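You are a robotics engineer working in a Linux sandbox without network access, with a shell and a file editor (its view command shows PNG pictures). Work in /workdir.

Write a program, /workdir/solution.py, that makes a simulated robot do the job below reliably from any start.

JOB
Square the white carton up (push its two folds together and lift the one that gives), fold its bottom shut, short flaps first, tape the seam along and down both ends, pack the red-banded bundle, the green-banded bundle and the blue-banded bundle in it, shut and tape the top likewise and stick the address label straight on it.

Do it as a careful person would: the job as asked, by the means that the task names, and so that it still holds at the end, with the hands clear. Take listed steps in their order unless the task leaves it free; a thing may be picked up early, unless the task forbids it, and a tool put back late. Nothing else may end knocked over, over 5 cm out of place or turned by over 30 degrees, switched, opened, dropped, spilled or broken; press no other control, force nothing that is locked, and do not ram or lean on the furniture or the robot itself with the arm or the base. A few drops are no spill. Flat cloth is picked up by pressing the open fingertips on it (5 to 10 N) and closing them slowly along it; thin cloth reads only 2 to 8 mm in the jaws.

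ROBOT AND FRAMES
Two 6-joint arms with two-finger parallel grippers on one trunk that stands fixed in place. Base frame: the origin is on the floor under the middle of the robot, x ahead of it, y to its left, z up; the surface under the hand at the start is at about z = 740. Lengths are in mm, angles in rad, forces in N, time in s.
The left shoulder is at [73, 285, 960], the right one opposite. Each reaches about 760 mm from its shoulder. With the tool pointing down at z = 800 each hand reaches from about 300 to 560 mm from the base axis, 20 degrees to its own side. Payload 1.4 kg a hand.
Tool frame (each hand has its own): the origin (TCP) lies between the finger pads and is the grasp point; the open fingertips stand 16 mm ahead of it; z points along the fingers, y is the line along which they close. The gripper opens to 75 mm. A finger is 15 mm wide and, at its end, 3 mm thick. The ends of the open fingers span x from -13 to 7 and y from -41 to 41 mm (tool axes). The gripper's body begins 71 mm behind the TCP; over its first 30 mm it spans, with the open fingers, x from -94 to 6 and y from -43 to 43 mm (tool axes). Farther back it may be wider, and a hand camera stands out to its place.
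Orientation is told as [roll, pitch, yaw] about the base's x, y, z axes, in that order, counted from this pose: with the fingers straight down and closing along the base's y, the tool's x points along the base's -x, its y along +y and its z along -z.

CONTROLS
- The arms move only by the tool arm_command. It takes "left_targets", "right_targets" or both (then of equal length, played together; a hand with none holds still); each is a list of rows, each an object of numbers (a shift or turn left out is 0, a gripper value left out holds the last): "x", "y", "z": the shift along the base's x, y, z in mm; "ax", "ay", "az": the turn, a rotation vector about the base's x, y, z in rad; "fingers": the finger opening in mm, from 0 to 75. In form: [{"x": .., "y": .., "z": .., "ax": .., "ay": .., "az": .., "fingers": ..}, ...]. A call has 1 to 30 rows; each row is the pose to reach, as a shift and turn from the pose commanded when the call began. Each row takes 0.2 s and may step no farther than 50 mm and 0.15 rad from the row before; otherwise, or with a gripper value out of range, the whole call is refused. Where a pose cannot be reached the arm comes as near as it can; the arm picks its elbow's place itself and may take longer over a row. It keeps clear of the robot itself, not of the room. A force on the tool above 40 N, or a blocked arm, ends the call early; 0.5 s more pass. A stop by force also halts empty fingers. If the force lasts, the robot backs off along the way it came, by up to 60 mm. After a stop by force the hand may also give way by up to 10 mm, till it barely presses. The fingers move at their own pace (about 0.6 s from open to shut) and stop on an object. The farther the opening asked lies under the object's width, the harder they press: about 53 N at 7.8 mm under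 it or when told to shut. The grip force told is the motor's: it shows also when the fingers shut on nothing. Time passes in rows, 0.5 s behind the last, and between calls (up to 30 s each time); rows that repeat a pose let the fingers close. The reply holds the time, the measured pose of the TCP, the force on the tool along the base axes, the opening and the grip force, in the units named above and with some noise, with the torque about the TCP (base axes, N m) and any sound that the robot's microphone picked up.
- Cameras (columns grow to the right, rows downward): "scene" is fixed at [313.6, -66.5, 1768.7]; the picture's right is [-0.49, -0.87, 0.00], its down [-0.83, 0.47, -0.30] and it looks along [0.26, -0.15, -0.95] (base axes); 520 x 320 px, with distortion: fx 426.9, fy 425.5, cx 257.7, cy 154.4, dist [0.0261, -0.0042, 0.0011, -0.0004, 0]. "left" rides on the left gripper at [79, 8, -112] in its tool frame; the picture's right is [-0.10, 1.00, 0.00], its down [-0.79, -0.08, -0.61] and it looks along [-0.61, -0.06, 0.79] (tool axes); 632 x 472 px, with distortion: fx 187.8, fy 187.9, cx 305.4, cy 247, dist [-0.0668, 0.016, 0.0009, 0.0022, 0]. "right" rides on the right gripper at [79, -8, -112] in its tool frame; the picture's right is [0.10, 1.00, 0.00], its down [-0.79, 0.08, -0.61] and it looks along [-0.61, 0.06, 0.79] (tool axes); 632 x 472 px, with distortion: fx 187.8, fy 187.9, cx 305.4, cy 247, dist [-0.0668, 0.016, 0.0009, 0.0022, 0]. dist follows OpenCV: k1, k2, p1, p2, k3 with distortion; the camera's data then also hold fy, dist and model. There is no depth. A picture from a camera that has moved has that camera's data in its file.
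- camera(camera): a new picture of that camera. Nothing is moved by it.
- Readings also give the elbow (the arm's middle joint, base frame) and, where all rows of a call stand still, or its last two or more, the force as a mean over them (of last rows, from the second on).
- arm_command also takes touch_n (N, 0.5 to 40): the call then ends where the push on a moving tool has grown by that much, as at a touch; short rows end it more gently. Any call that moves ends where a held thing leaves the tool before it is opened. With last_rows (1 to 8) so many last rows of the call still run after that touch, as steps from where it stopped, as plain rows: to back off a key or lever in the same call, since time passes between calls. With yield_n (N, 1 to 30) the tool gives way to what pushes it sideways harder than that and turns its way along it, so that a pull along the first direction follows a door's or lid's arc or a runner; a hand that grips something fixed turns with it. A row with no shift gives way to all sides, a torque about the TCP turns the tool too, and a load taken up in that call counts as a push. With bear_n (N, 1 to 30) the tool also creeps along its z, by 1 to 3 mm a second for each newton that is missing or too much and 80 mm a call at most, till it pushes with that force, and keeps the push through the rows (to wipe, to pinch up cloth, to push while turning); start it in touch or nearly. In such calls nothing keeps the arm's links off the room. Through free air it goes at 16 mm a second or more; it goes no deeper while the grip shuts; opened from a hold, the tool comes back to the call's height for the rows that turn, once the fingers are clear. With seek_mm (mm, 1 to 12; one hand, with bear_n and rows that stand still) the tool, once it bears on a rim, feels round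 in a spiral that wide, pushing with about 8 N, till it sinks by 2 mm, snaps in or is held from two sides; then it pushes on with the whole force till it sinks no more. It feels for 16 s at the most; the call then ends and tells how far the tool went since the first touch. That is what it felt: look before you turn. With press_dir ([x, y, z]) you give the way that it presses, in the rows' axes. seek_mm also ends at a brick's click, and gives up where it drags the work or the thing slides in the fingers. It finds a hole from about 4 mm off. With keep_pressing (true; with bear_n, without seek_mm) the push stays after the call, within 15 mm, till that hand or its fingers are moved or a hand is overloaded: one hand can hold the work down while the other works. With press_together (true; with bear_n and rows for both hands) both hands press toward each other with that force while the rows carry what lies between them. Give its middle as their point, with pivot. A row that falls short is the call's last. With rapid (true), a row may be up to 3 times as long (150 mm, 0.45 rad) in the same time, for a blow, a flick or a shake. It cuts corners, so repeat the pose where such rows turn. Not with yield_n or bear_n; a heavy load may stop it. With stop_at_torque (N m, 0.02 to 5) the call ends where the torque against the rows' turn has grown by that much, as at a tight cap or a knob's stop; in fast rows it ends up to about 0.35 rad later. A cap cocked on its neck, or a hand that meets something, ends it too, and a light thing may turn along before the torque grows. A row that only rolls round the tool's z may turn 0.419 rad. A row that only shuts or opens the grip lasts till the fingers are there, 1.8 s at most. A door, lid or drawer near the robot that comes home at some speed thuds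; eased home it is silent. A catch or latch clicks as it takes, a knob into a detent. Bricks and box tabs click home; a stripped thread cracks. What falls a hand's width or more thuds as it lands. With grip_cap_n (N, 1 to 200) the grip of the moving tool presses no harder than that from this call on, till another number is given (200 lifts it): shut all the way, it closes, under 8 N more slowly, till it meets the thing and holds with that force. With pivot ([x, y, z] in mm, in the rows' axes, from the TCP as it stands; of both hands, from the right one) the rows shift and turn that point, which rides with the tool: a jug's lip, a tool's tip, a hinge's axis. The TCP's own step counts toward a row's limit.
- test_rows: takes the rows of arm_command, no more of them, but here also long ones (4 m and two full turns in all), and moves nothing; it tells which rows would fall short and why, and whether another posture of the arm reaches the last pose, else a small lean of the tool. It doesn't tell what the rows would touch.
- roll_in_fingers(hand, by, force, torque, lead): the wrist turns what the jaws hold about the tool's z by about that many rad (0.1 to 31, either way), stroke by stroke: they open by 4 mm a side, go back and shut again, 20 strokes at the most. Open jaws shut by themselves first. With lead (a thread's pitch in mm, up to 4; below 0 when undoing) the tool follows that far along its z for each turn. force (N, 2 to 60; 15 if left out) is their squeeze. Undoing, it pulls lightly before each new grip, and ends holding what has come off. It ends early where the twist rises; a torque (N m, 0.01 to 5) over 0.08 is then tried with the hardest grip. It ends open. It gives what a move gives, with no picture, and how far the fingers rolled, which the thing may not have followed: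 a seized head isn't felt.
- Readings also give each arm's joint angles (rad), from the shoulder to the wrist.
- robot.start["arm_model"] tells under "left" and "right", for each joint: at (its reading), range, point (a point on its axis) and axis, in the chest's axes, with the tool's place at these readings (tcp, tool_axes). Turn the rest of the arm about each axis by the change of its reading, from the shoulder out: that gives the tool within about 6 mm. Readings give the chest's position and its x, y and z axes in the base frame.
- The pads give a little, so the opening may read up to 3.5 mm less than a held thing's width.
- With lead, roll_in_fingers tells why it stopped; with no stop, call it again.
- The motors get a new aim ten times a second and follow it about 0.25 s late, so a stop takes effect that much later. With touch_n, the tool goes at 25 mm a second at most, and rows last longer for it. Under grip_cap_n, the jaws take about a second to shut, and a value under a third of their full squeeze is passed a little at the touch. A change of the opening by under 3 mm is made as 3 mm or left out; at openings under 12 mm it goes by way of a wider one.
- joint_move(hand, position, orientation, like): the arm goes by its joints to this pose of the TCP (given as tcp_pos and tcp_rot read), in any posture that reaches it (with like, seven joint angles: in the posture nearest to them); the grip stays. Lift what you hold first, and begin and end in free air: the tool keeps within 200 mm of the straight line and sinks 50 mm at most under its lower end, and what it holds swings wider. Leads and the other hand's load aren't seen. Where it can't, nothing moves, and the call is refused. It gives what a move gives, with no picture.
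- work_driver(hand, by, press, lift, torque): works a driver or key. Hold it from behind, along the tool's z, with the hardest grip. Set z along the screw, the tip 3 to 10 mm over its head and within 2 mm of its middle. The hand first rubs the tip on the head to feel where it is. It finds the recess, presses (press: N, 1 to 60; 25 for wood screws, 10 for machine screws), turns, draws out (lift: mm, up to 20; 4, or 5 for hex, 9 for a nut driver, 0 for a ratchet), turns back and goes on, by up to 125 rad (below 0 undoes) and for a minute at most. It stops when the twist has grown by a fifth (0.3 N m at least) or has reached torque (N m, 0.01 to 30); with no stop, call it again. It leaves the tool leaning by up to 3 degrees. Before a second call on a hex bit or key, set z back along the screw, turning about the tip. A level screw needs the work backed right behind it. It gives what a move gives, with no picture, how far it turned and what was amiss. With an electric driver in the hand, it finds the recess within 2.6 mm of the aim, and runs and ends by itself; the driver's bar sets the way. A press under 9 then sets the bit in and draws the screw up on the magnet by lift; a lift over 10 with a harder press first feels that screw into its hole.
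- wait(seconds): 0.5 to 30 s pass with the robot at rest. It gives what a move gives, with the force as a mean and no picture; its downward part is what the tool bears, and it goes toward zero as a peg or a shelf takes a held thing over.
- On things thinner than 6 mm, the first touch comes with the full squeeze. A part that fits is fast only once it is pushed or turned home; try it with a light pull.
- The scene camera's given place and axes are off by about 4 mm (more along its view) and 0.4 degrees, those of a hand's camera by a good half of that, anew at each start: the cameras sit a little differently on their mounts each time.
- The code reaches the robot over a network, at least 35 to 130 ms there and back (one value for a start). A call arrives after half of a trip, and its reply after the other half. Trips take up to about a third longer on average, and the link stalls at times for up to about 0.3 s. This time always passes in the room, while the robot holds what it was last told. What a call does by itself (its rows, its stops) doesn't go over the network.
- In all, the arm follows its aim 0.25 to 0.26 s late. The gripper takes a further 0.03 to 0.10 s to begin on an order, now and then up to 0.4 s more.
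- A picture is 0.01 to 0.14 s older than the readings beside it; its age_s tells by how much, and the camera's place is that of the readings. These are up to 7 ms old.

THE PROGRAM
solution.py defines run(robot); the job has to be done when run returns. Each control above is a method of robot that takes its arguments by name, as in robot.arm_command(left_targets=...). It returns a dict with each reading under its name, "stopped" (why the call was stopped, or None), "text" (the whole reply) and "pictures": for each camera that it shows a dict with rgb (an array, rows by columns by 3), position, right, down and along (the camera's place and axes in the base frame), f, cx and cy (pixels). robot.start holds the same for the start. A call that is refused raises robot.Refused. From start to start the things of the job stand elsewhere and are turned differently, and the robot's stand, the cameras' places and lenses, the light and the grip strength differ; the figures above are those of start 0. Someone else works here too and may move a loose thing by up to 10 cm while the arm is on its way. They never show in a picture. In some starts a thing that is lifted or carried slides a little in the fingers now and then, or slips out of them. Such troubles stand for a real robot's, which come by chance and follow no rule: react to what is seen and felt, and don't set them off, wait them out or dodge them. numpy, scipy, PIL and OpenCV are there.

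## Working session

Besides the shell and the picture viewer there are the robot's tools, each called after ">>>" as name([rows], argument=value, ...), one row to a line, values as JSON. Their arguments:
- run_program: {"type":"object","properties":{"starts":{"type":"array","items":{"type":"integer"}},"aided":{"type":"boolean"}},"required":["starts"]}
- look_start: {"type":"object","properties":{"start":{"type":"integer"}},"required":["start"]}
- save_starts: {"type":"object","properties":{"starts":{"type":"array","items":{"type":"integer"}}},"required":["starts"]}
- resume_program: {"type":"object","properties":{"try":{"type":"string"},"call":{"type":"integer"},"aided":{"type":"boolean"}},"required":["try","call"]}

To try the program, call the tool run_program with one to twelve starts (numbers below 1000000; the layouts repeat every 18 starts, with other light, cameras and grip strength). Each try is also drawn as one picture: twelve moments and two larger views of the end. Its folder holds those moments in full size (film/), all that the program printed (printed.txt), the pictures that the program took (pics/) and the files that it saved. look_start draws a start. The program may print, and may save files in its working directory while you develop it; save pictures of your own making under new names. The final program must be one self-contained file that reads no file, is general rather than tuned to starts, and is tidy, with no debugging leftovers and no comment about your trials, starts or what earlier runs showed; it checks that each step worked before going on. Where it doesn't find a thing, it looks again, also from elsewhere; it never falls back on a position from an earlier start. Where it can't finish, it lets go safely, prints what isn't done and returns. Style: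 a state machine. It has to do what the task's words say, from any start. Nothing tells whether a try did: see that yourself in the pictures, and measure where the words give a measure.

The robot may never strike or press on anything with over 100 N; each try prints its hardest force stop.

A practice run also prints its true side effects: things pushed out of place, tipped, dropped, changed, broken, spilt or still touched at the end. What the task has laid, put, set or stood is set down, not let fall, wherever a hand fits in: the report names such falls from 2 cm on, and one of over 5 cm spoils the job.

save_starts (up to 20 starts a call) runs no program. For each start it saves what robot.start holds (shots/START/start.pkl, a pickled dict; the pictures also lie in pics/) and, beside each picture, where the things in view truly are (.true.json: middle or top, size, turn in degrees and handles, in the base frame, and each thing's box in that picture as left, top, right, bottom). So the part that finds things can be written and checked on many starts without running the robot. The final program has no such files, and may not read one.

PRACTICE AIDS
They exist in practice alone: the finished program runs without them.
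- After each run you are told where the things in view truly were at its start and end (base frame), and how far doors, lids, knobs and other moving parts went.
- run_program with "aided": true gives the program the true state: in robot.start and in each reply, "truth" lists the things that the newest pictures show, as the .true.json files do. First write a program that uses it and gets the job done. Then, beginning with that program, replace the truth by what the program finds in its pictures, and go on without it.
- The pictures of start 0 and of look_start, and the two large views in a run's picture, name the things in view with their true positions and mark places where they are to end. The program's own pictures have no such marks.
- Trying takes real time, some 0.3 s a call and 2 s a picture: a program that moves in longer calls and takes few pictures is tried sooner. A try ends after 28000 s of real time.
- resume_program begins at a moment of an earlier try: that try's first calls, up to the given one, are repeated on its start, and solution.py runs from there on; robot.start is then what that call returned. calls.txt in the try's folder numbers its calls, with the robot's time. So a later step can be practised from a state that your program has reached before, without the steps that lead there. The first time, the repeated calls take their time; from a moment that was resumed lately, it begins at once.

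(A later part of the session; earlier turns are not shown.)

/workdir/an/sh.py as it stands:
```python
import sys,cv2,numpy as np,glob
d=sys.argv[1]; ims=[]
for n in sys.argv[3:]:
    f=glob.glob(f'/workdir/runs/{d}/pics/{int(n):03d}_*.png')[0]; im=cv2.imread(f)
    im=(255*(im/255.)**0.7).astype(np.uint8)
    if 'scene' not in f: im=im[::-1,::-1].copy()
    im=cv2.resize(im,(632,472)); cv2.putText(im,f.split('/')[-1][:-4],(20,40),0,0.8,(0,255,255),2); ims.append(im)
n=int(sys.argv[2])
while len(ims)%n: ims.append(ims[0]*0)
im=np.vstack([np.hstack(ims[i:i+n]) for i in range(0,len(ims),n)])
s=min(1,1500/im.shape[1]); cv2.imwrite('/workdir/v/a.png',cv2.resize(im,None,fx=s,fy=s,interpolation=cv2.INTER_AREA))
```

View /workdir/v/a.png

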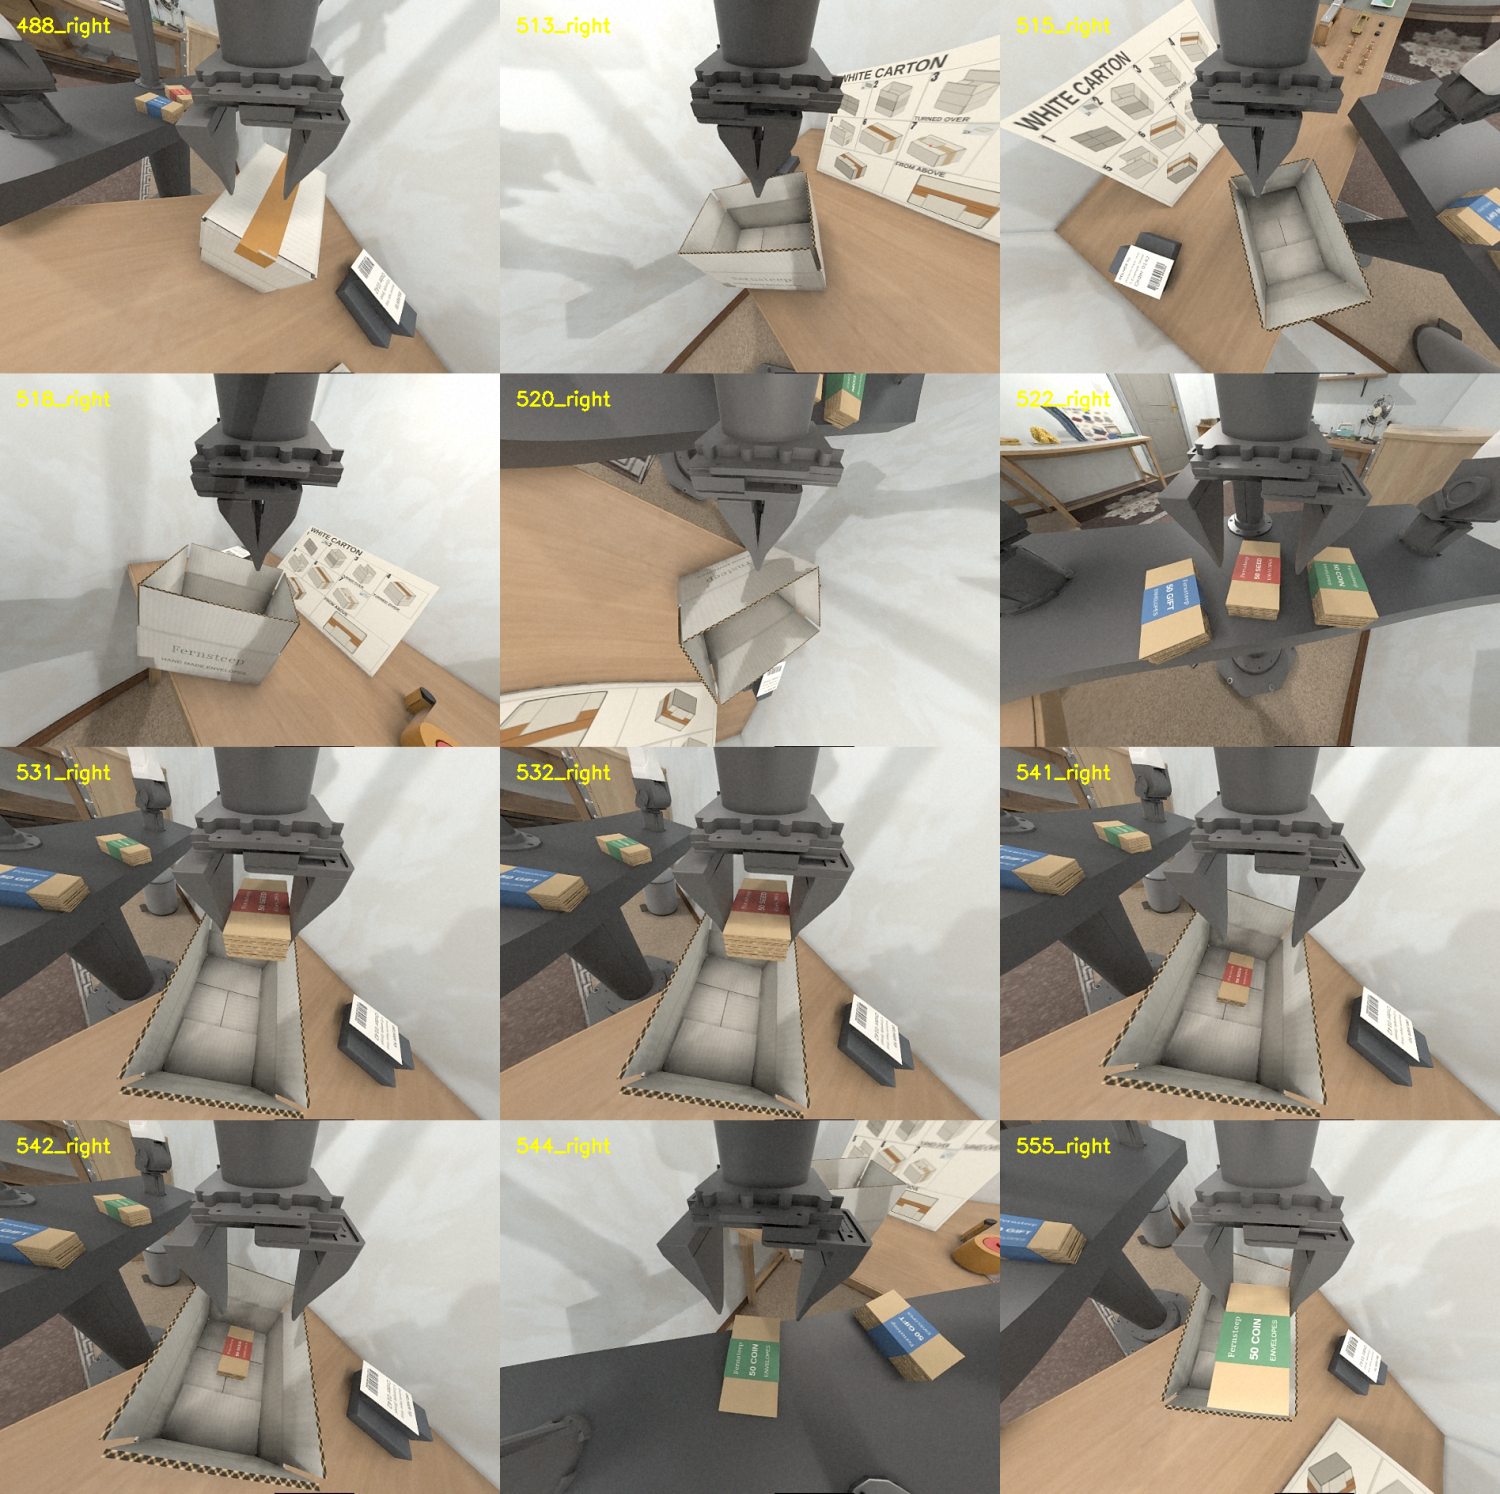

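```bash
cd /workdir && python3 an/sh.py 123_start215 3 556 573 576 578 597 599 611 633 646; grep -n -i "stop\|block" runs/123_start215/calls.txt | head; sed -n 495,530p runs/123_start215/calls.txt; cat an/w3.py
```

```text
495 945.5 s camera
496 946.4 s arm_command
497 947.2 s arm_command
498 948.1 s arm_command
499 949.5 s arm_command
500 951.2 s arm_command
501 952.4 s arm_command
502 955.1 s arm_command
503 957.5 s arm_command
504 959.7 s arm_command
505 959.8 s camera
506 959.9 s camera
507 961.2 s arm_command
508 962.0 s arm_command
509 962.8 s arm_command
510 964.0 s arm_command
511 965.6 s arm_command
512 967.2 s arm_command
513 968.4 s arm_command
514 971.8 s arm_command
515 972.5 s arm_command
516 973.3 s arm_command
517 975.9 s arm_command
518 978.3 s arm_command
519 981.0 s arm_command
520 982.4 s arm_command
521 983.9 s arm_command
522 985.1 s arm_command
523 985.2 s camera
524 989.3 s arm_command
525 991.5 s arm_command
526 991.6 s camera
527 998.3 s arm_command
528 998.3 s camera
529 1006.7 s arm_command
530 1009.9 s arm_command
exec(open('/workdir/an/lib.py').read()); exec(real())
import re
mode=sys.argv[1]
for d in sorted(sum((glob.glob(f'/workdir/runs/{r}_*') for r in sys.argv[2:]),[])):
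    lines=open(d+'/printed.txt').read().split('\n'); calls={}; state=None
    for l in lines:
        m=re.match(r'\[\d+\] -> (\w+)',l)
        if m: state=m[1]
        if 'hold (' in l and state=='pack': state='held'
        m=re.match(r'\s+sight_carton (\d+)',l)
        if m:
            calls[int(m[1])]=state
            if state=='held': state='pack'
    want=[c for c,s in calls.items() if (s=='held' if mode=='pack' else s in('reach_label','stick_label','press_label','check_tape'))]
    recs={r[0]:r for r in records(d+'/shots.pkl')}; files=sorted((f for f in glob.glob(d+'/pics/*.png') if 'scene' not in f), key=lambda f:int(os.path.basename(f).split('_')[0]))[-len(recs):]
    files=dict(zip(recs,files)); job=Job(Rb(1)); out=[]
    for c in want:
        call,name,pic,fz,T=recs[c]; TRUTH.clear(); thaw(job,fz); pic['rgb']=cv2.imread(files[c])[...,::-1].copy(); s=Shot(job,getattr(job,name),pic)
        K=job.carton; TB=true_box(T)
        others=[thing for name, thing in job.things.items() if not name.startswith(('carton', 'wall'))]
        if mode=='pack':
            r=[locate_carton(s,K,reach,{},4,others) for reach in (9,30)]
            e=lambda F: '%.0f,%.0f'%tuple((F.pose.p-TB.pose.p)[:2]) if TB else '?'
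            out.append(f"{c}: "+' '.join(f'{e(F)} {p:.2f}' for F,p in r)+' |')
        elif min(K.angles[x,TOP] for x in LONG)>85*DEG:
            F,p=locate_carton(s,K,30,{},4,others)
            h=[middle(s.colour_at(whiteness,F.lid.at(grid(span(90,15),[y],[BOARD])),others)) for y in (-52,52)]
            bad=TB and norm((F.pose.p-TB.pose.p)[:2])>30
            out.append(f"{'BAD' if bad else ''}{p:.2f}/{min(h)/max(h) if np.isfinite(h).all() else 9:.2f}")
    print(d[-12:],*out,flush=True)
```

View /workdir/v/a.png

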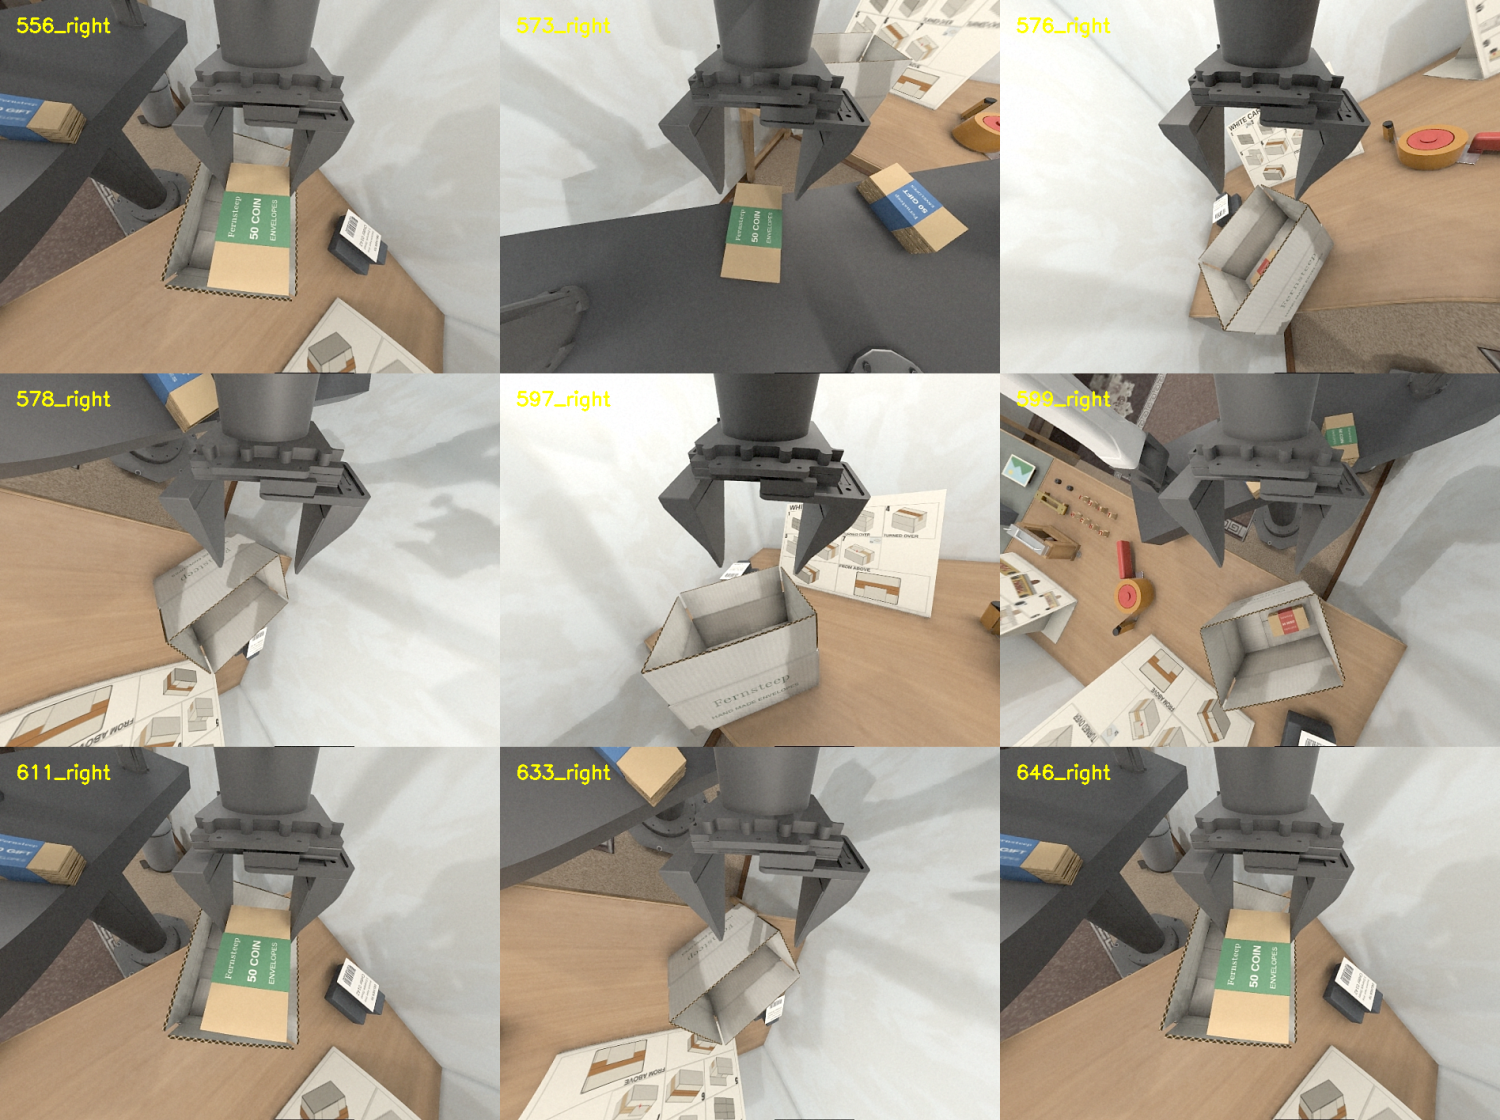

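```bash
cd /workdir && python3 - <<'E'
import cv2,numpy as np,json
ims=[]
for n in ('542','532'):
    im=cv2.imread(f'runs/123_start215/pics/{n}_right.png'); im=(255*(im/255.)**0.7).astype(np.uint8)
    ims.append(cv2.resize(im[::-1,::-1][200:472,160:400],None,fx=3.2,fy=3.2,interpolation=cv2.INTER_CUBIC))
cv2.imwrite('v/a.png',np.hstack(ims))
E
sed -n 1,75p src/d_carton.py; grep -n "def sight_carton" -A28 src/*.py; grep -n "def glance" -A16 src/*.py; grep -n "def lag" -A5 src/*.py
```

```text
# ---------------------------------------------------------------- the carton

HALF = np.array([110.0, 75.0, 50.5])    # inner half sizes; x along the seam, z toward the top flaps
BOARD, FLAP = 3.0, 77.0
SIDES = {'left': -X, 'right': X, 'front': -Y, 'back': Y}
SHORT, LONG = ('left', 'right'), ('front', 'back')
TOP, BOTTOM = 1, -1
ON_FLAPS, ON_BOTTOM = TABLE + HALF[2] + FLAP, TABLE + HALF[2] + BOARD    # the height of its middle as it stands


def half_width(side):
    return HALF[1] if side in SHORT else HALF[0]


def cut_edges(width):
    """The three cut edges of both faces of a flap, and the far side of the brown strip on its free edge."""
    rows = []
    for z, face in ((BOARD, Z), (0, -Z)):
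        rows += edge((-width, FLAP, z), (width, FLAP, z), Y, face, spacing=7)
        rows += edge((-width, FLAP, z), (width, FLAP, z), -face, Y, face, spacing=10)
        for s in (1, -1):
            rows += edge((s * width, 0, z), (s * width, FLAP, z), s * X, face, spacing=7)
    return Outline(whiteness, rows)


CUT_EDGES = {side: cut_edges(half_width(side) - 2.4) for side in SIDES}
CREASES = {(side, s): Outline(whiteness, edge((-half_width(side), s, BOARD), (half_width(side), s, BOARD), s * Y,
                                              spacing=7)) for side in SIDES for s in (1, -1)}
CORNERS = {(side, s): Outline(whiteness, edge((s * (half_width(side) + 1), -48, BOARD),
                                              (s * (half_width(side) + 1), 48, BOARD), s * X, spacing=7))
           for side in SIDES for s in (1, -1)}


class Carton:
    """The opened carton: its pose, how far it is out of square, and how far each flap is folded in."""

    def __init__(self, pose, skew=0.0, angles=None):
        self.pose, self.skew = pose, skew
        self.angles = {(side, end): 0.0 for side in SIDES for end in (TOP, BOTTOM)} | (angles or {})

    @property
    def taped(self):
        return self.angles['front', BOTTOM] > 1

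    @property
    def closing(self):
        """Whether a long flap at the top has been folded over the short ones."""
        return max(self.angles[side, TOP] for side in LONG) > 30 * DEG

    @property
    def lid(self):
        """The frame in the middle of the opening at its top, under the long flaps when they are shut."""
        return self.pose @ Pose(HALF[2] * Z)

    def at(self, pose):
        return Carton(pose, self.skew, self.angles)

    def folded(self, angles):
        return Carton(self.pose, self.skew, self.angles | angles)

    def righted(self):
        """The standing carton with its sides and ends renamed, so that its top is up and its left is to the left."""
        carton = self
        for axis, wrong in ((X, self.pose.R[2, 2] < 0), (Z, self.pose.R[1, 0] > 0)):
            if wrong:
                R = about(axis, math.pi)
                names = {side: max(SIDES, key=lambda other: SIDES[other] @ R @ SIDES[side]) for side in SIDES}
                angles = {(names[side], end * round(R[2, 2])): angle for (side, end), angle in carton.angles.items()}
                carton = Carton(carton.pose @ Pose(R=R), carton.skew * R[2, 2], angles)
        return carton

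    def wall(self, side, end=TOP):
        """The frame in the middle of a wall's inner face: y toward one end, z outward."""
src/j_stand.py:10:def sight_carton(job, shot, reach, loose=(), rise=0.01, guesses=({},), shifts=()):
src/j_stand.py-11-    """The carton as it shows in a picture, or None.
src/j_stand.py-12-
src/j_stand.py-13-    Guesses hold angles of its flaps, the likeliest first. Shifts are tried if it does not show well where it was.
src/j_stand.py-14-    """
src/j_stand.py-15-    others = [thing for name, thing in job.things.items() if not name.startswith(('carton', 'wall'))]
src/j_stand.py-16-    fits = [locate_carton(shot, job.carton.folded(angles), reach, dict(loose), rise, others) for angles in guesses]
src/j_stand.py-17-    found, part = max(fits, key=lambda one: one[1] + 0.08 * (one is fits[0]))
src/j_stand.py-18-    shifted = [locate_carton(shot, job.carton.at(job.carton.pose + by), reach, {}, rise, others)
src/j_stand.py-19-               for by in shifts if part < 0.5]
src/j_stand.py-20-    found, part = max([(found, part), *shifted], key=lambda one: one[1] + 0.22 * (one[0] is found))
src/j_stand.py-21-    if part < 0.38:
src/j_stand.py-22-        return None
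src/j_stand.py-23-    job.note_carton(found.at(found.pose + (job.carton.pose.p - found.pose.p) * Z))
src/j_stand.py-24-    return found
src/j_stand.py-25-
src/j_stand.py-26-
src/j_stand.py-27-def find_carton(job, loose=(), guesses=({},), along=None):
src/j_stand.py-28-    """Looks for the carton from one place above it after another, till two pictures agree.
src/j_stand.py-29-
src/j_stand.py-30-    Along is an axis of the carton; looking along it shows best how the boards beside it lean.
src/j_stand.py-31-    """
src/j_stand.py-32-    seen, reach = {}, 45
src/j_stand.py-33-    for number in range(6):
src/j_stand.py-34-        corners, pose = carton_corners(job.carton), job.carton.pose
src/j_stand.py-35-        corners = corners[corners[:, 2] > corners[:, 2].max() - 85]
src/j_stand.py-36-        if along is None or number > 3:
src/j_stand.py-37-            shot = job.look_from(job.right, corners, (210, 340) if reach < 100 else (290, 400), 0.65, number > 0)
src/j_stand.py-38-        else:
src/j_stand.py:52:def glance(job, arm):
src/j_stand.py-53-    """The carton as an arm sees it from where it stands, so that the arm's errors there drop out."""
src/j_stand.py-54-    return sight_carton(job, job.shot(arm), 30, rise=4) or job.carton
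src/j_stand.py-55-
src/j_stand.py-56-
src/j_stand.py-57-def hover(job, arm, pose, fingers, eye=None):
src/j_stand.py-58-    """Brings a hand to a pose that is given by a function of the carton, and gives the carton as seen then."""
src/j_stand.py-59-    job.travel(arm, pose(job.carton), fingers)
src/j_stand.py-60-    carton = glance(job, eye or arm)
src/j_stand.py-61-    job.move(arm, pose(carton))
src/j_stand.py-62-    job.settle(arm, 1.5)
src/j_stand.py-63-    return carton
src/j_stand.py-64-
src/j_stand.py-65-
src/j_stand.py-66-def hand_room(carton, poses, opening, ignore=()):
src/j_stand.py-67-    """How far the hand keeps from the carton at each of the tool poses."""
src/j_stand.py-68-    balls = hand_balls(opening)
src/b_body.py:46:def lag(arm):
src/b_body.py-47-    """How far the working point of a tool stands off its aim."""
src/b_body.py-48-    return arm.true_pose().at(arm.aim.point) - arm.aim.pose.at(arm.aim.point)
src/b_body.py-49-
src/b_body.py-50-
src/b_body.py-51-class Body:
```

View /workdir/v/a.png

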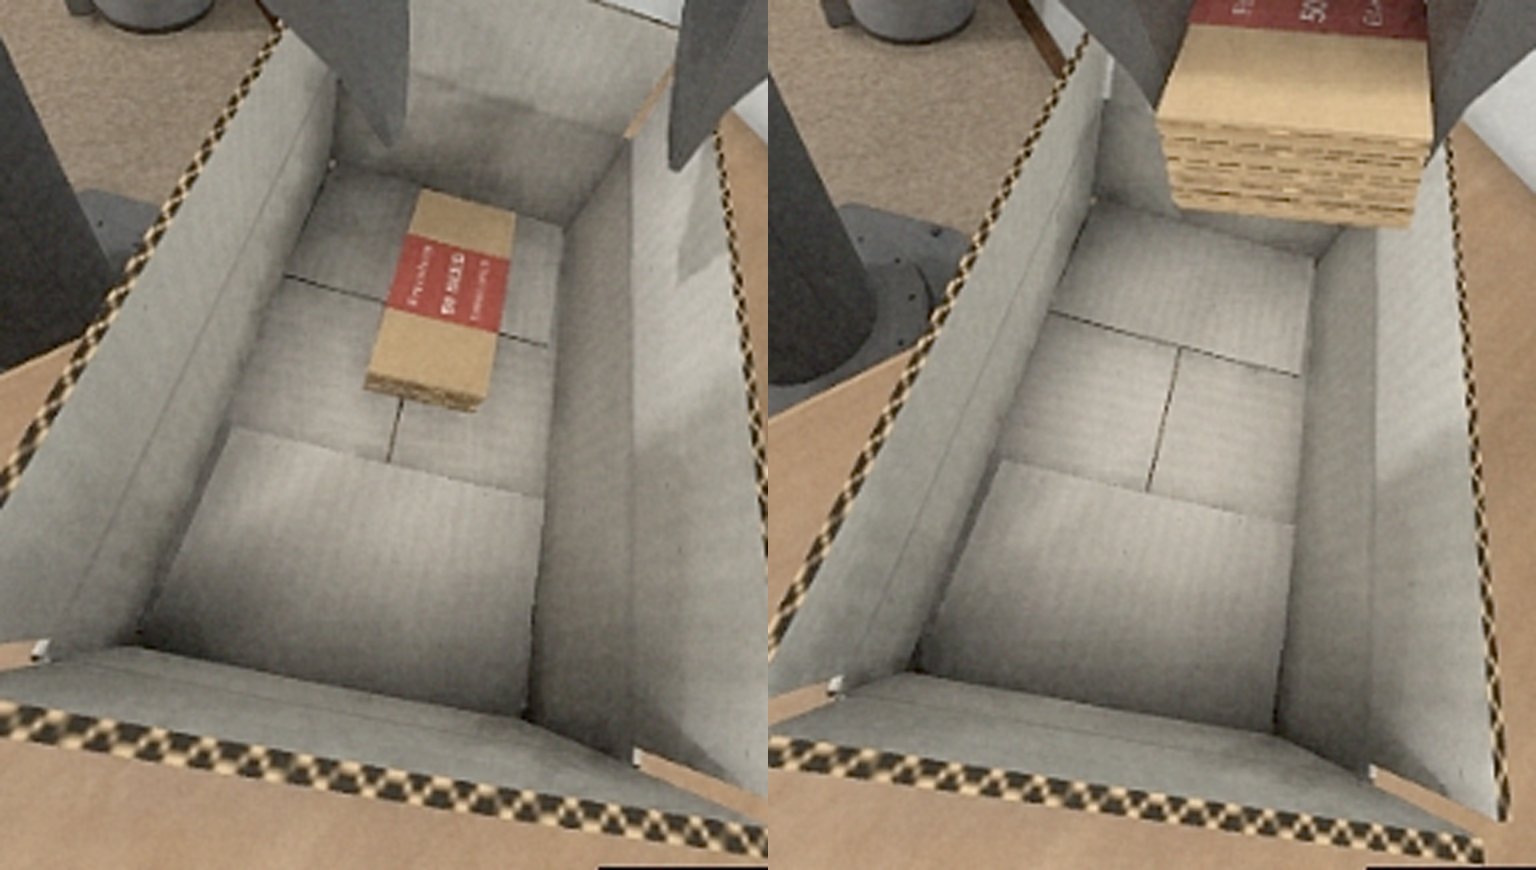

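```bash
cd /workdir && ls runs/123_start207/pics | grep png | tr '\n' ' '; echo; cat runs/123_start207/printed.txt; grep -n "def locate(" -A32 src/c_see.py; grep -n "^class Shot" -A50 src/c_see.py | head -90
```

```text
000_left.png 000_right.png 000_scene.png 002_left.png 004_right.png 007_right.png 009_right.png 011_right.png 014_right.png 017_right.png 020_right.png 022_right.png 024_right.png 027_right.png 029_right.png 031_right.png 034_right.png 036_right.png 039_right.png 041_right.png 045_left.png 048_left.png 050_left.png 053_left.png 055_left.png 058_left.png 060_left.png 063_left.png 065_left.png 068_left.png 072_right.png 075_right.png 077_right.png 079_right.png 082_right.png 084_right.png 088_left.png 102_left.png 106_right.png 119_right.png 123_left.png 132_right.png 135_right.png 144_right.png 154_right.png 166_right.png 176_left.png 179_right.png 191_right.png 202_right.png 216_left.png 219_right.png 230_right.png 242_right.png 254_left.png 258_right.png 268_right.png 279_right.png 292_left.png 295_right.png 306_right.png 317_right.png 331_right.png 339_right.png 351_right.png 365_right.png 367_right.png 
shelve: the green-banded bundle is not where it was
shelve: the green-banded bundle is not where it was
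shelve: the green-banded bundle is not where it was
shelve: the green-banded bundle is not where it was
shelve: a move was cut short: stopped in row 9 (left hand): the force on the tool passed its limit at 40 N (the readings are from after the stop); the commanded pose is now the measured one
shelve: the green-banded bundle is not where it was
Not done: squaring the carton up, shutting and taping its bottom, packing the red-banded bundle, packing the green-banded bundle, packing the blue-banded bundle, shutting and taping its top, sticking the label on
229:def locate(shots, outline, pose, reach, swing, step, blocks=(), rise=0.01):
230-    """Seeks a rigid thing that lies level. Gives its pose and how much of it was found, 0 if too little.
231-
232-    Rise is the doubt about its height, as the arm that carries the camera sees it.
233-    """
234-    pose = search(shots, outline, pose, reach, swing, step)
235-    x, doubt, part = fit(shots, lambda x: outline.at(slid(pose, x[:3]) + x[3] * Z), (8, 8, 6, rise), blocks)
236-    return slid(pose, x[:3]) + x[3] * Z, part * (doubt[:3].max() < 2 + rise / 3)
237-
238-
239-def locate_held(shot, outline, hold, doubt, arm=None, reach=(24, 15)):
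240-    """The tool's pose in the frame of a thing that may have slid, and tipped by some degrees, in the fingers."""
241-    tool, own = (arm or shot.arm).true_pose(), outline.at(hold.inverse())
242-    changes, found = grid(span(reach[0], 3), [0], span(reach[1], 3), span(4 * int(doubt), 4)), []
243-    slips = Pose(changes[:, :3], about(Y, changes[:, 3] * DEG))
244-    scores = support([shot], own, tool @ slips, 2.5) * (1 - norm(changes) / 150)
245-    for slip in [slips[k] for k in np.argsort(-scores)[:3]] + [Pose()]:
246-        x, _, part = fit([shot], lambda x: own.at(tool @ slip.nudged(x)), (4, 0.7, 2 * doubt, 0.2, doubt, 0.4),
247-                         radii=(8, 5, 3, 2))
248-        found.append((part - norm(slip.nudged(x).p) / 200, hold @ slip.nudged(x).inverse()))
249-    part, seen = max(found, key=lambda one: one[0])
250-    return seen if part > 0.4 else None
251-
252-
253-def sighting(shot, outline):
254-    """Lays an outline on a picture whose camera may be some degrees off; gives the edges found, or None."""
255-    camera = shot.camera()
256-    change = grid([0], [0], [0], span(7.2, 1.2), span(7.2, 1.2), span(5, 2.5))
257-    turned = Pose(camera.p, camera.R @ turn(change[:, 3:] * DEG))
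258-    change = change[support([shot], outline[::2], camera @ turned.inverse(), 5).argmax()]
259-    for radius in (8, 5, 3, 2):
260-        index, found, normal, shown = shot.edges(outline, camera.nudged(change), radius)
261-        if len(index) < max(40, 0.45 * shown):
50:class Shot:
51-    """A picture from a hand's camera, freed of its distortion, with the robot itself blanked out."""
52-
53-    def __init__(self, body, arm, picture):
54-        self.arm, self.bent, self.mount = arm, arm.bent(), mount_of(arm, picture)
55-        lens = np.array([[picture['f'], 0, picture['cx']], [0, picture['fy'], picture['cy']], [0, 0, 1]])
56-        self.lens = lens + [[0, 0, 24], [0, 0, 16], [0, 0, 0]]
57-        height, width = picture['rgb'].shape[:2]
58-        self.size = (width + 48, height + 32)
59-        u, v = cv2.initUndistortRectifyMap(lens, np.array(picture['dist'], float), None, self.lens, self.size,
60-                                           cv2.CV_32FC1)
61-        self.rgb = cv2.remap(picture['rgb'], u, v, cv2.INTER_CUBIC, borderMode=cv2.BORDER_REPLICATE)
62-        self.blank = (u < 2) | (u > width - 3) | (v < 2) | (v > height - 3) | self.robot_in_view(body)
63-        self.blank[[0, -1]] = self.blank[:, [0, -1]] = True
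64-
65-    def robot_in_view(self, body):
66-        camera = self.camera()
67-        rows, columns = (np.arange(1.5, n, 4) for n in self.size[::-1])
68-        rays = unit(grid(rows, columns, [1])[:, [1, 0, 2]] @ np.linalg.inv(self.lens).T)
69-        covered = np.zeros(len(rays), bool)
70-        for arm in body.arms:
71-            centres, radii = arm.balls(arm.q, arm.opening)
72-            centres, radii = camera.local(centres), radii + (4 if arm is self.arm else 10)
73-            apart = norm(centres)
74-            far = apart > radii + 26
75-            covered |= (rays @ centres[far].T > np.sqrt(apart[far] ** 2 - radii[far] ** 2)).any(-1)
76-        return cv2.resize(covered.reshape(len(rows), -1).astype(np.uint8), self.size) > 0
77-
78-    def camera(self, errors=None):
79-        errors = self.arm.errors if errors is None else errors
80-        return (self.arm.true_pose(self.bent, errors) @ self.mount).nudged(errors[9:])
81-
82-    def pixels(self, local):
83-        """Pixels of points in the camera's frame; those behind it come out far outside the picture."""
84-        depth = np.maximum(local[..., 2:], 1e-3)
85-        return local[..., :2] / depth * np.diag(self.lens)[:2] + self.lens[:2, 2]
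86-
87-    @lru_cache(maxsize=26)
88-    def layer(self, colour, blur):
89-        """A measure of colour at each pixel; NaN where the picture is blank."""
90-        values = colour(cv2.GaussianBlur(self.rgb.astype(np.float32), (0, 0), 0.6))
91-        return np.where(self.blank, np.float32('nan'), cv2.GaussianBlur(values, (0, 0), blur or 0.1))
92-
93-    def pick(self, colour, pixels, blur=1):
94-        u, v = (np.clip(pixels[..., k] + 0.5, 0, self.size[k] - 1).astype(np.int32) for k in (0, 1))
95-        return self.layer(colour, blur)[v, u]
96-
97-    def colour_at(self, colour, points, blocks=()):
98-        """The colour at which points show; NaN where they are hidden."""
99-        camera = self.camera()
100-        values = self.pick(colour, self.pixels(camera.local(points)))
```

```bash
cd /workdir && python3 an/sh.py 123_start207 3 132 135 144 154 166 176 179 191 202 216 219 230
```

```text
(no output)
```

View /workdir/v/a.png

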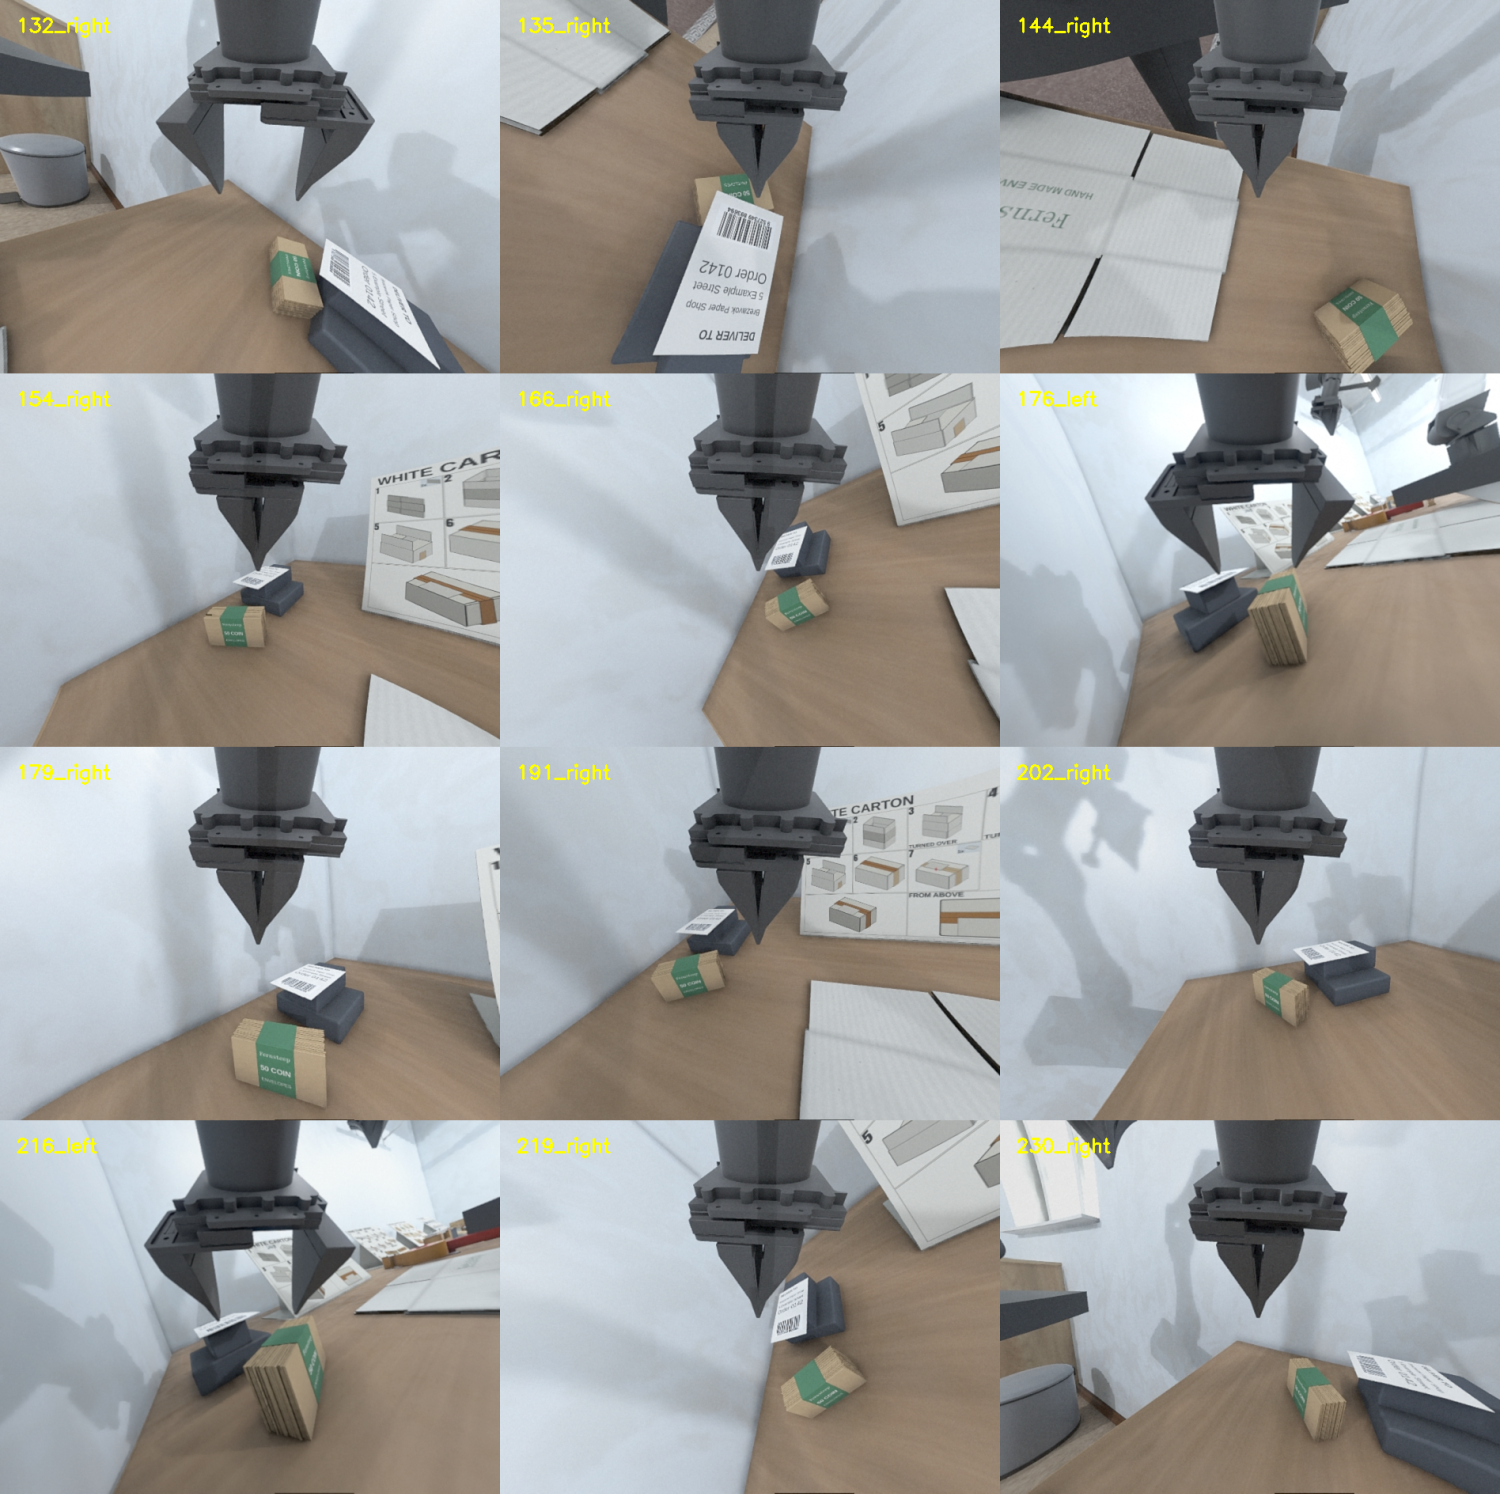

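```bash
cd /workdir && cat mk.sh src/e4.py; sed -n 1,200p src/dbg.py | cut -c1-170 | head -120; cat src/w_run.py; awk '{print $1,$2,$4}' runs/123_start207/calls.txt | sed -n 120,150p | tr '\n' ';'
```

```text
#!/bin/bash
python3 /workdir/mk.py "$@"
MOST_FAILS = 12
traced('sight_carton', lambda r, job, s, *a, **k: f'{s.call}{s.arm.name[0]} {r and kdiff(r, true_box(s.truth))}')
traced('find_carton', lambda r, job, *a, **k: kdiff(r, true_box(now(job))))
def true_gun(T): return true_pose_of('red tape gun', T) @ Pose([31.4, 6.2, 29])
traced('locate', lambda r, shots, o, *a, **k: f"{shots[0].call} {r[1]:.2f} " + (f"{off(r[0], true_gun(shots[0].truth))} z{r[0].p[2] - GUN_HEIGHT:.0f}" if o is GUN and 'red tape gun' in shots[0].truth else
       f"{off(r[0], true_pose_of('address label', shots[0].truth), 180)} z{r[0].p[2] - shots[0].truth['address label']['centre'][2]:.0f}" if o is LABEL and 'address label' in shots[0].truth else ''))
def main(job):
    work(job, globals()[FIRST] if STATE else survey)
UNTIL = ()
if DRY:
    def check_tape(job): job.seams += 1; return return_gun if job.carton.taped else turn_over
    def lid_gapes(job, taped): return False
    def locate_tipped(*a, **k): return None


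import pickle, time, os, base64, zlib
np.set_printoptions(precision=2, suppress=True, linewidth=200)
TRUTH, BASE, STATE, DRY = {}, 0, None, 'DRY' in os.environ
def keep(name, what):
    with open(name, 'ab') as f: pickle.dump(what, f)
_note = Body.note
def note(self, reply):
    self.reply = reply; self.calls = getattr(self, 'calls', BASE - 1) + 1
    keep('log.pkl', {k: v for k, v in reply.items() if k not in ('pictures', 'arm_model')})
    for t in reply.get('truth') or []: TRUTH[t['name']] = t
    if reply.get('stopped'): print("STOP", self.calls, reply['stopped'][:150])
    for k in reply:
        if 'out of reach' in k: print("SHORT", self.calls, k[:5], reply[k])
    for l in reply.get('text', '').split('\n'):
        if 'leant' in l: print("LEAN", self.calls, l[4:9], l.split(',')[-1], l[10:18])
    if reply.get('heard', 'rip').replace('rip', '').strip(', '): print("HEARD", self.calls, reply['heard'])
    _note(self, reply)
    for a in self.arms if getattr(self, 'things', None) and self.left.q is not None and self.right.q is not None else ():
        c, r = a.balls(a.q, a.opening)
        for n in ('wall', 'leaflet', 'feeder head'):
            d = (self.things[n].distance(c) - r).min() if n in self.things else 99
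            if d < 2 and NEAR.get((a.name, n)) != round(d): print('NEAR', self.calls, a.name, n, round(d)); NEAR[a.name, n] = round(d)
    return reply
NEAR = {}
Body.note = note
def plain(o, top=False):
    if isinstance(o, Arm) and not top: return ('@arm', o.name)
    if isinstance(o, (Body, np.random.Generator, Shot)) and not top: return ('@body',)
    if callable(o): return ('@f', o.__name__)
    if type(o).__name__ in globals() and hasattr(o, '__dict__') and isinstance(globals()[type(o).__name__], type):
        return ('@', type(o).__name__, {k: plain(v) for k, v in o.__dict__.items() if k not in ('robot', 'reply', 'random', 'calls')})
    if isinstance(o, dict): return ('@d', [(plain(k), plain(v)) for k, v in o.items()])
    if isinstance(o, list): return [plain(v) for v in o]
    if isinstance(o, tuple): return ('@t', [plain(v) for v in o])
    return o
def unplain(o, b):
    if isinstance(o, list): return [unplain(v, b) for v in o]
    if not isinstance(o, tuple): return o
    if o[0] == '@arm': return getattr(b, o[1])
    if o[0] == '@body': return None
    if o[0] == '@f': return globals()[o[1]]
    if o[0] == '@t': return tuple(unplain(v, b) for v in o[1])
    if o[0] == '@d': return {unplain(k, b): unplain(v, b) for k, v in o[1]}
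    c = globals()[o[1]]; x = c.__new__(c); x.__dict__.update({k: unplain(v, b) for k, v in o[2].items()}); return x
def frozen(b): return dict(arms=[plain(a, True) for a in b.arms], job=plain(b, True), truth=dict(TRUTH))
def thaw(b, s):
    for a, d in zip(b.arms, s['arms']): a.__dict__.update(unplain(d, b).__dict__)
    b.__dict__.update(unplain(s['job'], b).__dict__); TRUTH.update({**s['truth'], **TRUTH})
def dump(b, tag=None): keep('state.pkl', (b.calls, tag, pickle.dumps(frozen(b))))
def restore(b):
    thaw(b, pickle.loads(zlib.decompress(base64.b64decode(STATE))))
    if DRY: b.robot.P = {a.name: (a.sent.p, a.sent.R) for a in b.arms}
_shot = Job.shot
def shot_(self, arm):
    s = _shot(self, arm); s.call = self.calls; s.truth = {t['name']: t for t in self.reply.get('truth') or []}
    pic = {k: v for k, v in self.reply['pictures'][arm.name].items() if k != 'rgb'}
    keep('shots.pkl', (self.calls, arm.name, pic, frozen(self), s.truth)); return s
Job.shot = shot_
def true_flat(T=None):
    T = T or TRUTH; lw, bw = T['white carton left wall'], T['white carton back wall']
    x = unit((np.array(bw['pivot']) - lw['pivot']) * [1, 1, 0]); c = np.array(bw['pivot']) - 185.3 * x
    return flat_pose(c[0], c[1], math.atan2(x[1], x[0]))
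def true_pose_of(name, T=None):
    t = (T or TRUTH)[name]; return flat_pose(*t['centre'][:2], t['yaw'] * DEG)
def off(A, B, turn_=360):
    return '(%.0f %.0f %.1f)' % (*(A.p - B.p)[:2], ((yaw_of(A) - yaw_of(B)) / DEG + turn_ / 2) % turn_ - turn_ / 2)
def why(b, arm, pose, **kw):
    q, room = arm.reach(pose); out = {'room': round(float(room), 2)}
    names = list(b.things) + ['arm']
    for n in names:
        c = float(b.clearance(arm, q, ignore=tuple(m for m in names if m != n), touching=True, **kw))
        base = float(b.clearance(arm, q, ignore=tuple(names), touching=True, **kw))
        if c < base - 1e-6 and c < 20: out[n] = round(c)
    out['base'] = round(base); print('why', arm.name, out, np.round(q, 2))
def true_box(T):
    """The carton as the truth has it, upright, or None"""
    K = Carton(Pose()); A, B = [], []
    th = [t['now'] if 'back' not in n else 180 - t['now'] for U in (T, TRUTH) for n, t in U.items() if 'wall' in n and 'now' in t]
    if not th: return None
    K.skew = (90 - th[0]) * DEG
    for side in SIDES:
        ts = {'front': 'back', 'back': 'front'}.get(side, side); t = T.get(f'white carton {ts} wall')
        if t: A.append(K.wall(side).at([0, 0, 1.5])); B.append(t['centre'])
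        for end, e in ((1, 'top'), (-1, 'bottom')):
            n = f'white carton {ts} {e} flap'; t = T.get(n) or TRUTH.get(n)
            if t: K.angles[side, end] = t['now'] * DEG
            if n in T: A.append(K.flap(side, end).at([0, 38.5, 1.5])); B.append(t['centre'])
    if len(A) < 3: return None
    A, B = np.array(A), np.array(B); R = Rotation.align_vectors(B - B.mean(0), A - A.mean(0))[0].as_matrix()
    K.pose = Pose(B.mean(0) - R @ A.mean(0), R); fit_ = np.abs(K.pose.at(A) - B).max()
    if abs(R[2, 2]) > 0.7: K = K.righted()
    K.fit = fit_; K.n = len(A); return K
def box_text(K):
    if K is None: return 'no box'
    P = K.pose; fl = ' '.join(f"{s[0].upper()}{a / DEG:.0f}" for (s, e), a in K.angles.items() if e > 0) + ''.join(f" {s[0]}{a / DEG:.0f}" for (s, e), a in K.angles.items
    return f"{np.round(P.p)} yaw {yaw_of(P) / DEG:.0f} {'' if P.R[2, 2] > 0.9995 else np.round(P.R[2], 2)} th {90 - K.skew / DEG:.0f} {fl}" + (f" fit {K.fit:.0f}" if geta
def kdiff(K, T):
    if T is None: return '?'
    d = K.pose.p - T.pose.p
    return f"({d[0]:.0f} {d[1]:.0f} {d[2]:.0f} y{wrap(yaw_of(K.pose) - yaw_of(T.pose)) / DEG:.1f} s{(K.skew - T.skew) / DEG:.0f} " + ' '.join(f'{(K.angles[s, 1] - T.angle
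def now(b): return {t['name']: t for t in b.reply.get('truth') or []}
def show_box(b, tag=''): print(f"[{b.calls}] {tag} {box_text(true_box(now(b)))}")
def brief(b, arm, F=None, point=TIP):
    F = F or Pose(); p = arm.true_pose()
    print(f"   {arm.name[0]} {np.round(F.local(p.at(point)))} off{np.round((p.at(point) - arm.aim.pose.at(point)) @ F.R)} F{np.round(-arm.force @ F.R)}")
UNTIL = ()
def enter(job, state):
    dump(job, state.__name__); print(f'[{job.calls}] ->', state.__name__, f"t={job.reply.get('t', 0):.0f} real={time.time() - T0:.0f}")
    if state.__name__ in UNTIL: raise Halt()
    try: return state(job)
    except Exception as e:
        import traceback; print('  FAIL', job.calls, type(e).__name__, e, 'at:', ' < '.join(f'{t.name}:{t.lineno}' for t in traceback.extract_tb(__import__('sys').exc_inf
        FAILS.append(state)
        if len(FAILS) > MOST_FAILS: raise Halt()
        raise
class Halt(BaseException): pass
FAILS, MOST_FAILS = [], 0
T0 = time.time()


# ---------------------------------------------------------------- the state machine

PATIENCE, MOST_VISITS = 5, 25
AFTER_FAILURE = {square_up: place_flat, stand_up: review_carton, line_up: review_carton, fold_short: spread,
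                 fold_long: review_flaps, swing: review_flaps, take_gun: review_flaps, tape: check_tape,
                 put_gun_down: check_tape, check_tape: review_flaps, turn_over: review_carton, pack: line_up,
                 take_label: reach_label, stick_label: review_label}     # other states are tried again


def ease_off(job, arm):
    job.move(arm, arm.true_pose())


def put_back(job, arm):
    """Lays what a hand holds where it came from."""
    if arm.held and job.taken == 'gun':
        put_gun_down(job)
    elif arm.held and job.taken == 'carton':
        set_carton_down(job, arm, job.carton.pose)
    elif arm.held:
        colour = job.taken.split()[-1]
        lay_bundle(job, arm, colour, arm.grasp, job.bundles[colour])


def set_down(job, arm):
    """Lowers what a hand still holds till it rests on what is below, and opens the fingers."""
    if arm.held:
        centres, radii = arm.balls(arm.q)
        job.shift(arm, (TABLE - (centres[:, 2] - radii).min()) * Z, touch_n=8)
        job.grip(arm, 75)
        job.shift(arm, 50 * Z)


def stow(job, arm):
    """Empties a hand and rests the arm; if no way is found, it is drawn back along its fingers and up."""
    try:
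        put_back(job, arm)
        job.rest(arm)
    except Failed:
        job.shift(arm, -30 * arm.aim.pose.R[:, 2], touch_n=20)
        job.shift(arm, 90 * Z, touch_n=20)


def let_go(job, arms):
    """Ends all pushing, lays down what is held, and draws the arms back; an empty one first, else the higher."""
    arms = sorted(arms, key=lambda arm: (arm.held, -arm.read.p[2]))
    for act in (ease_off, stow, stow, set_down, Job.rest):
        for arm in arms:
            with suppress(Exception):
                act(job, arm)


def report(job):
    steps = {'squaring the carton up': job.carton, 'shutting and taping its bottom': job.seams > 0,
             **{f'packing the {colour}-banded bundle': colour in job.packed for colour in BANDS},
             'shutting and taping its top': job.seams > 1, 'sticking the label on': job.label_place}
    undone = [name for name, done in steps.items() if not done]
    print('Not done: ' + ', '.join(undone) if undone else 'The carton is packed, taped and labelled.')


def enter(job, state):
    return state(job)


def recover(job, state):
    """Lets go as far as is needed after a state has failed, and gives the state in which that can be made good."""
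    if state is take_gun and holds_lid(job):
        let_go(job, [job.right])
        return take_gun
    if not job.label_hold:
        let_go(job, job.arms)
    return AFTER_FAILURE.get(state, state)


def work(job, state):
    """Each state does one step, checks it, and gives the next."""
    failures = Counter()
    while state and job.visits[state] < MOST_VISITS:
        job.visits[state] += 1
        try:
            failures[state], state = 0, enter(job, state)
        except Exception as reason:
            print(f'{state.__name__}: {reason}')
            failures[state] += 1
            if failures[state] <= PATIENCE:
                state = recover(job, state)
            elif state is return_gun:
                let_go(job, job.arms)
                state = reach_label
            else:
                break
    let_go(job, job.arms)
    report(job)


def run(robot):
    work(Job(robot), survey)
120 235.6 arm_command;121 238.9 arm_command;122 239.7 arm_command;123 241.6 arm_command;124 244.3 arm_command;125 246.2 arm_command;126 249.4 arm_command;127 253.0 arm_command;128 253.1 camera;129 256.9 arm_command;130 260.3 arm_command;131 261.0 arm_command;132 261.8 arm_command;133 263.7 arm_command;134 266.3 arm_command;135 268.3 arm_command;136 271.4 arm_command;137 275.2 arm_command;138 275.2 camera;139 279.1 arm_command;140 282.4 arm_command;141 283.2 arm_command;142 283.9 arm_command;143 285.9 arm_command;144 288.6 arm_command;145 290.5 arm_command;146 294.4 arm_command;147 294.4 camera;148 298.4 arm_command;149 302.4 arm_command;150 302.5 camera;
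```

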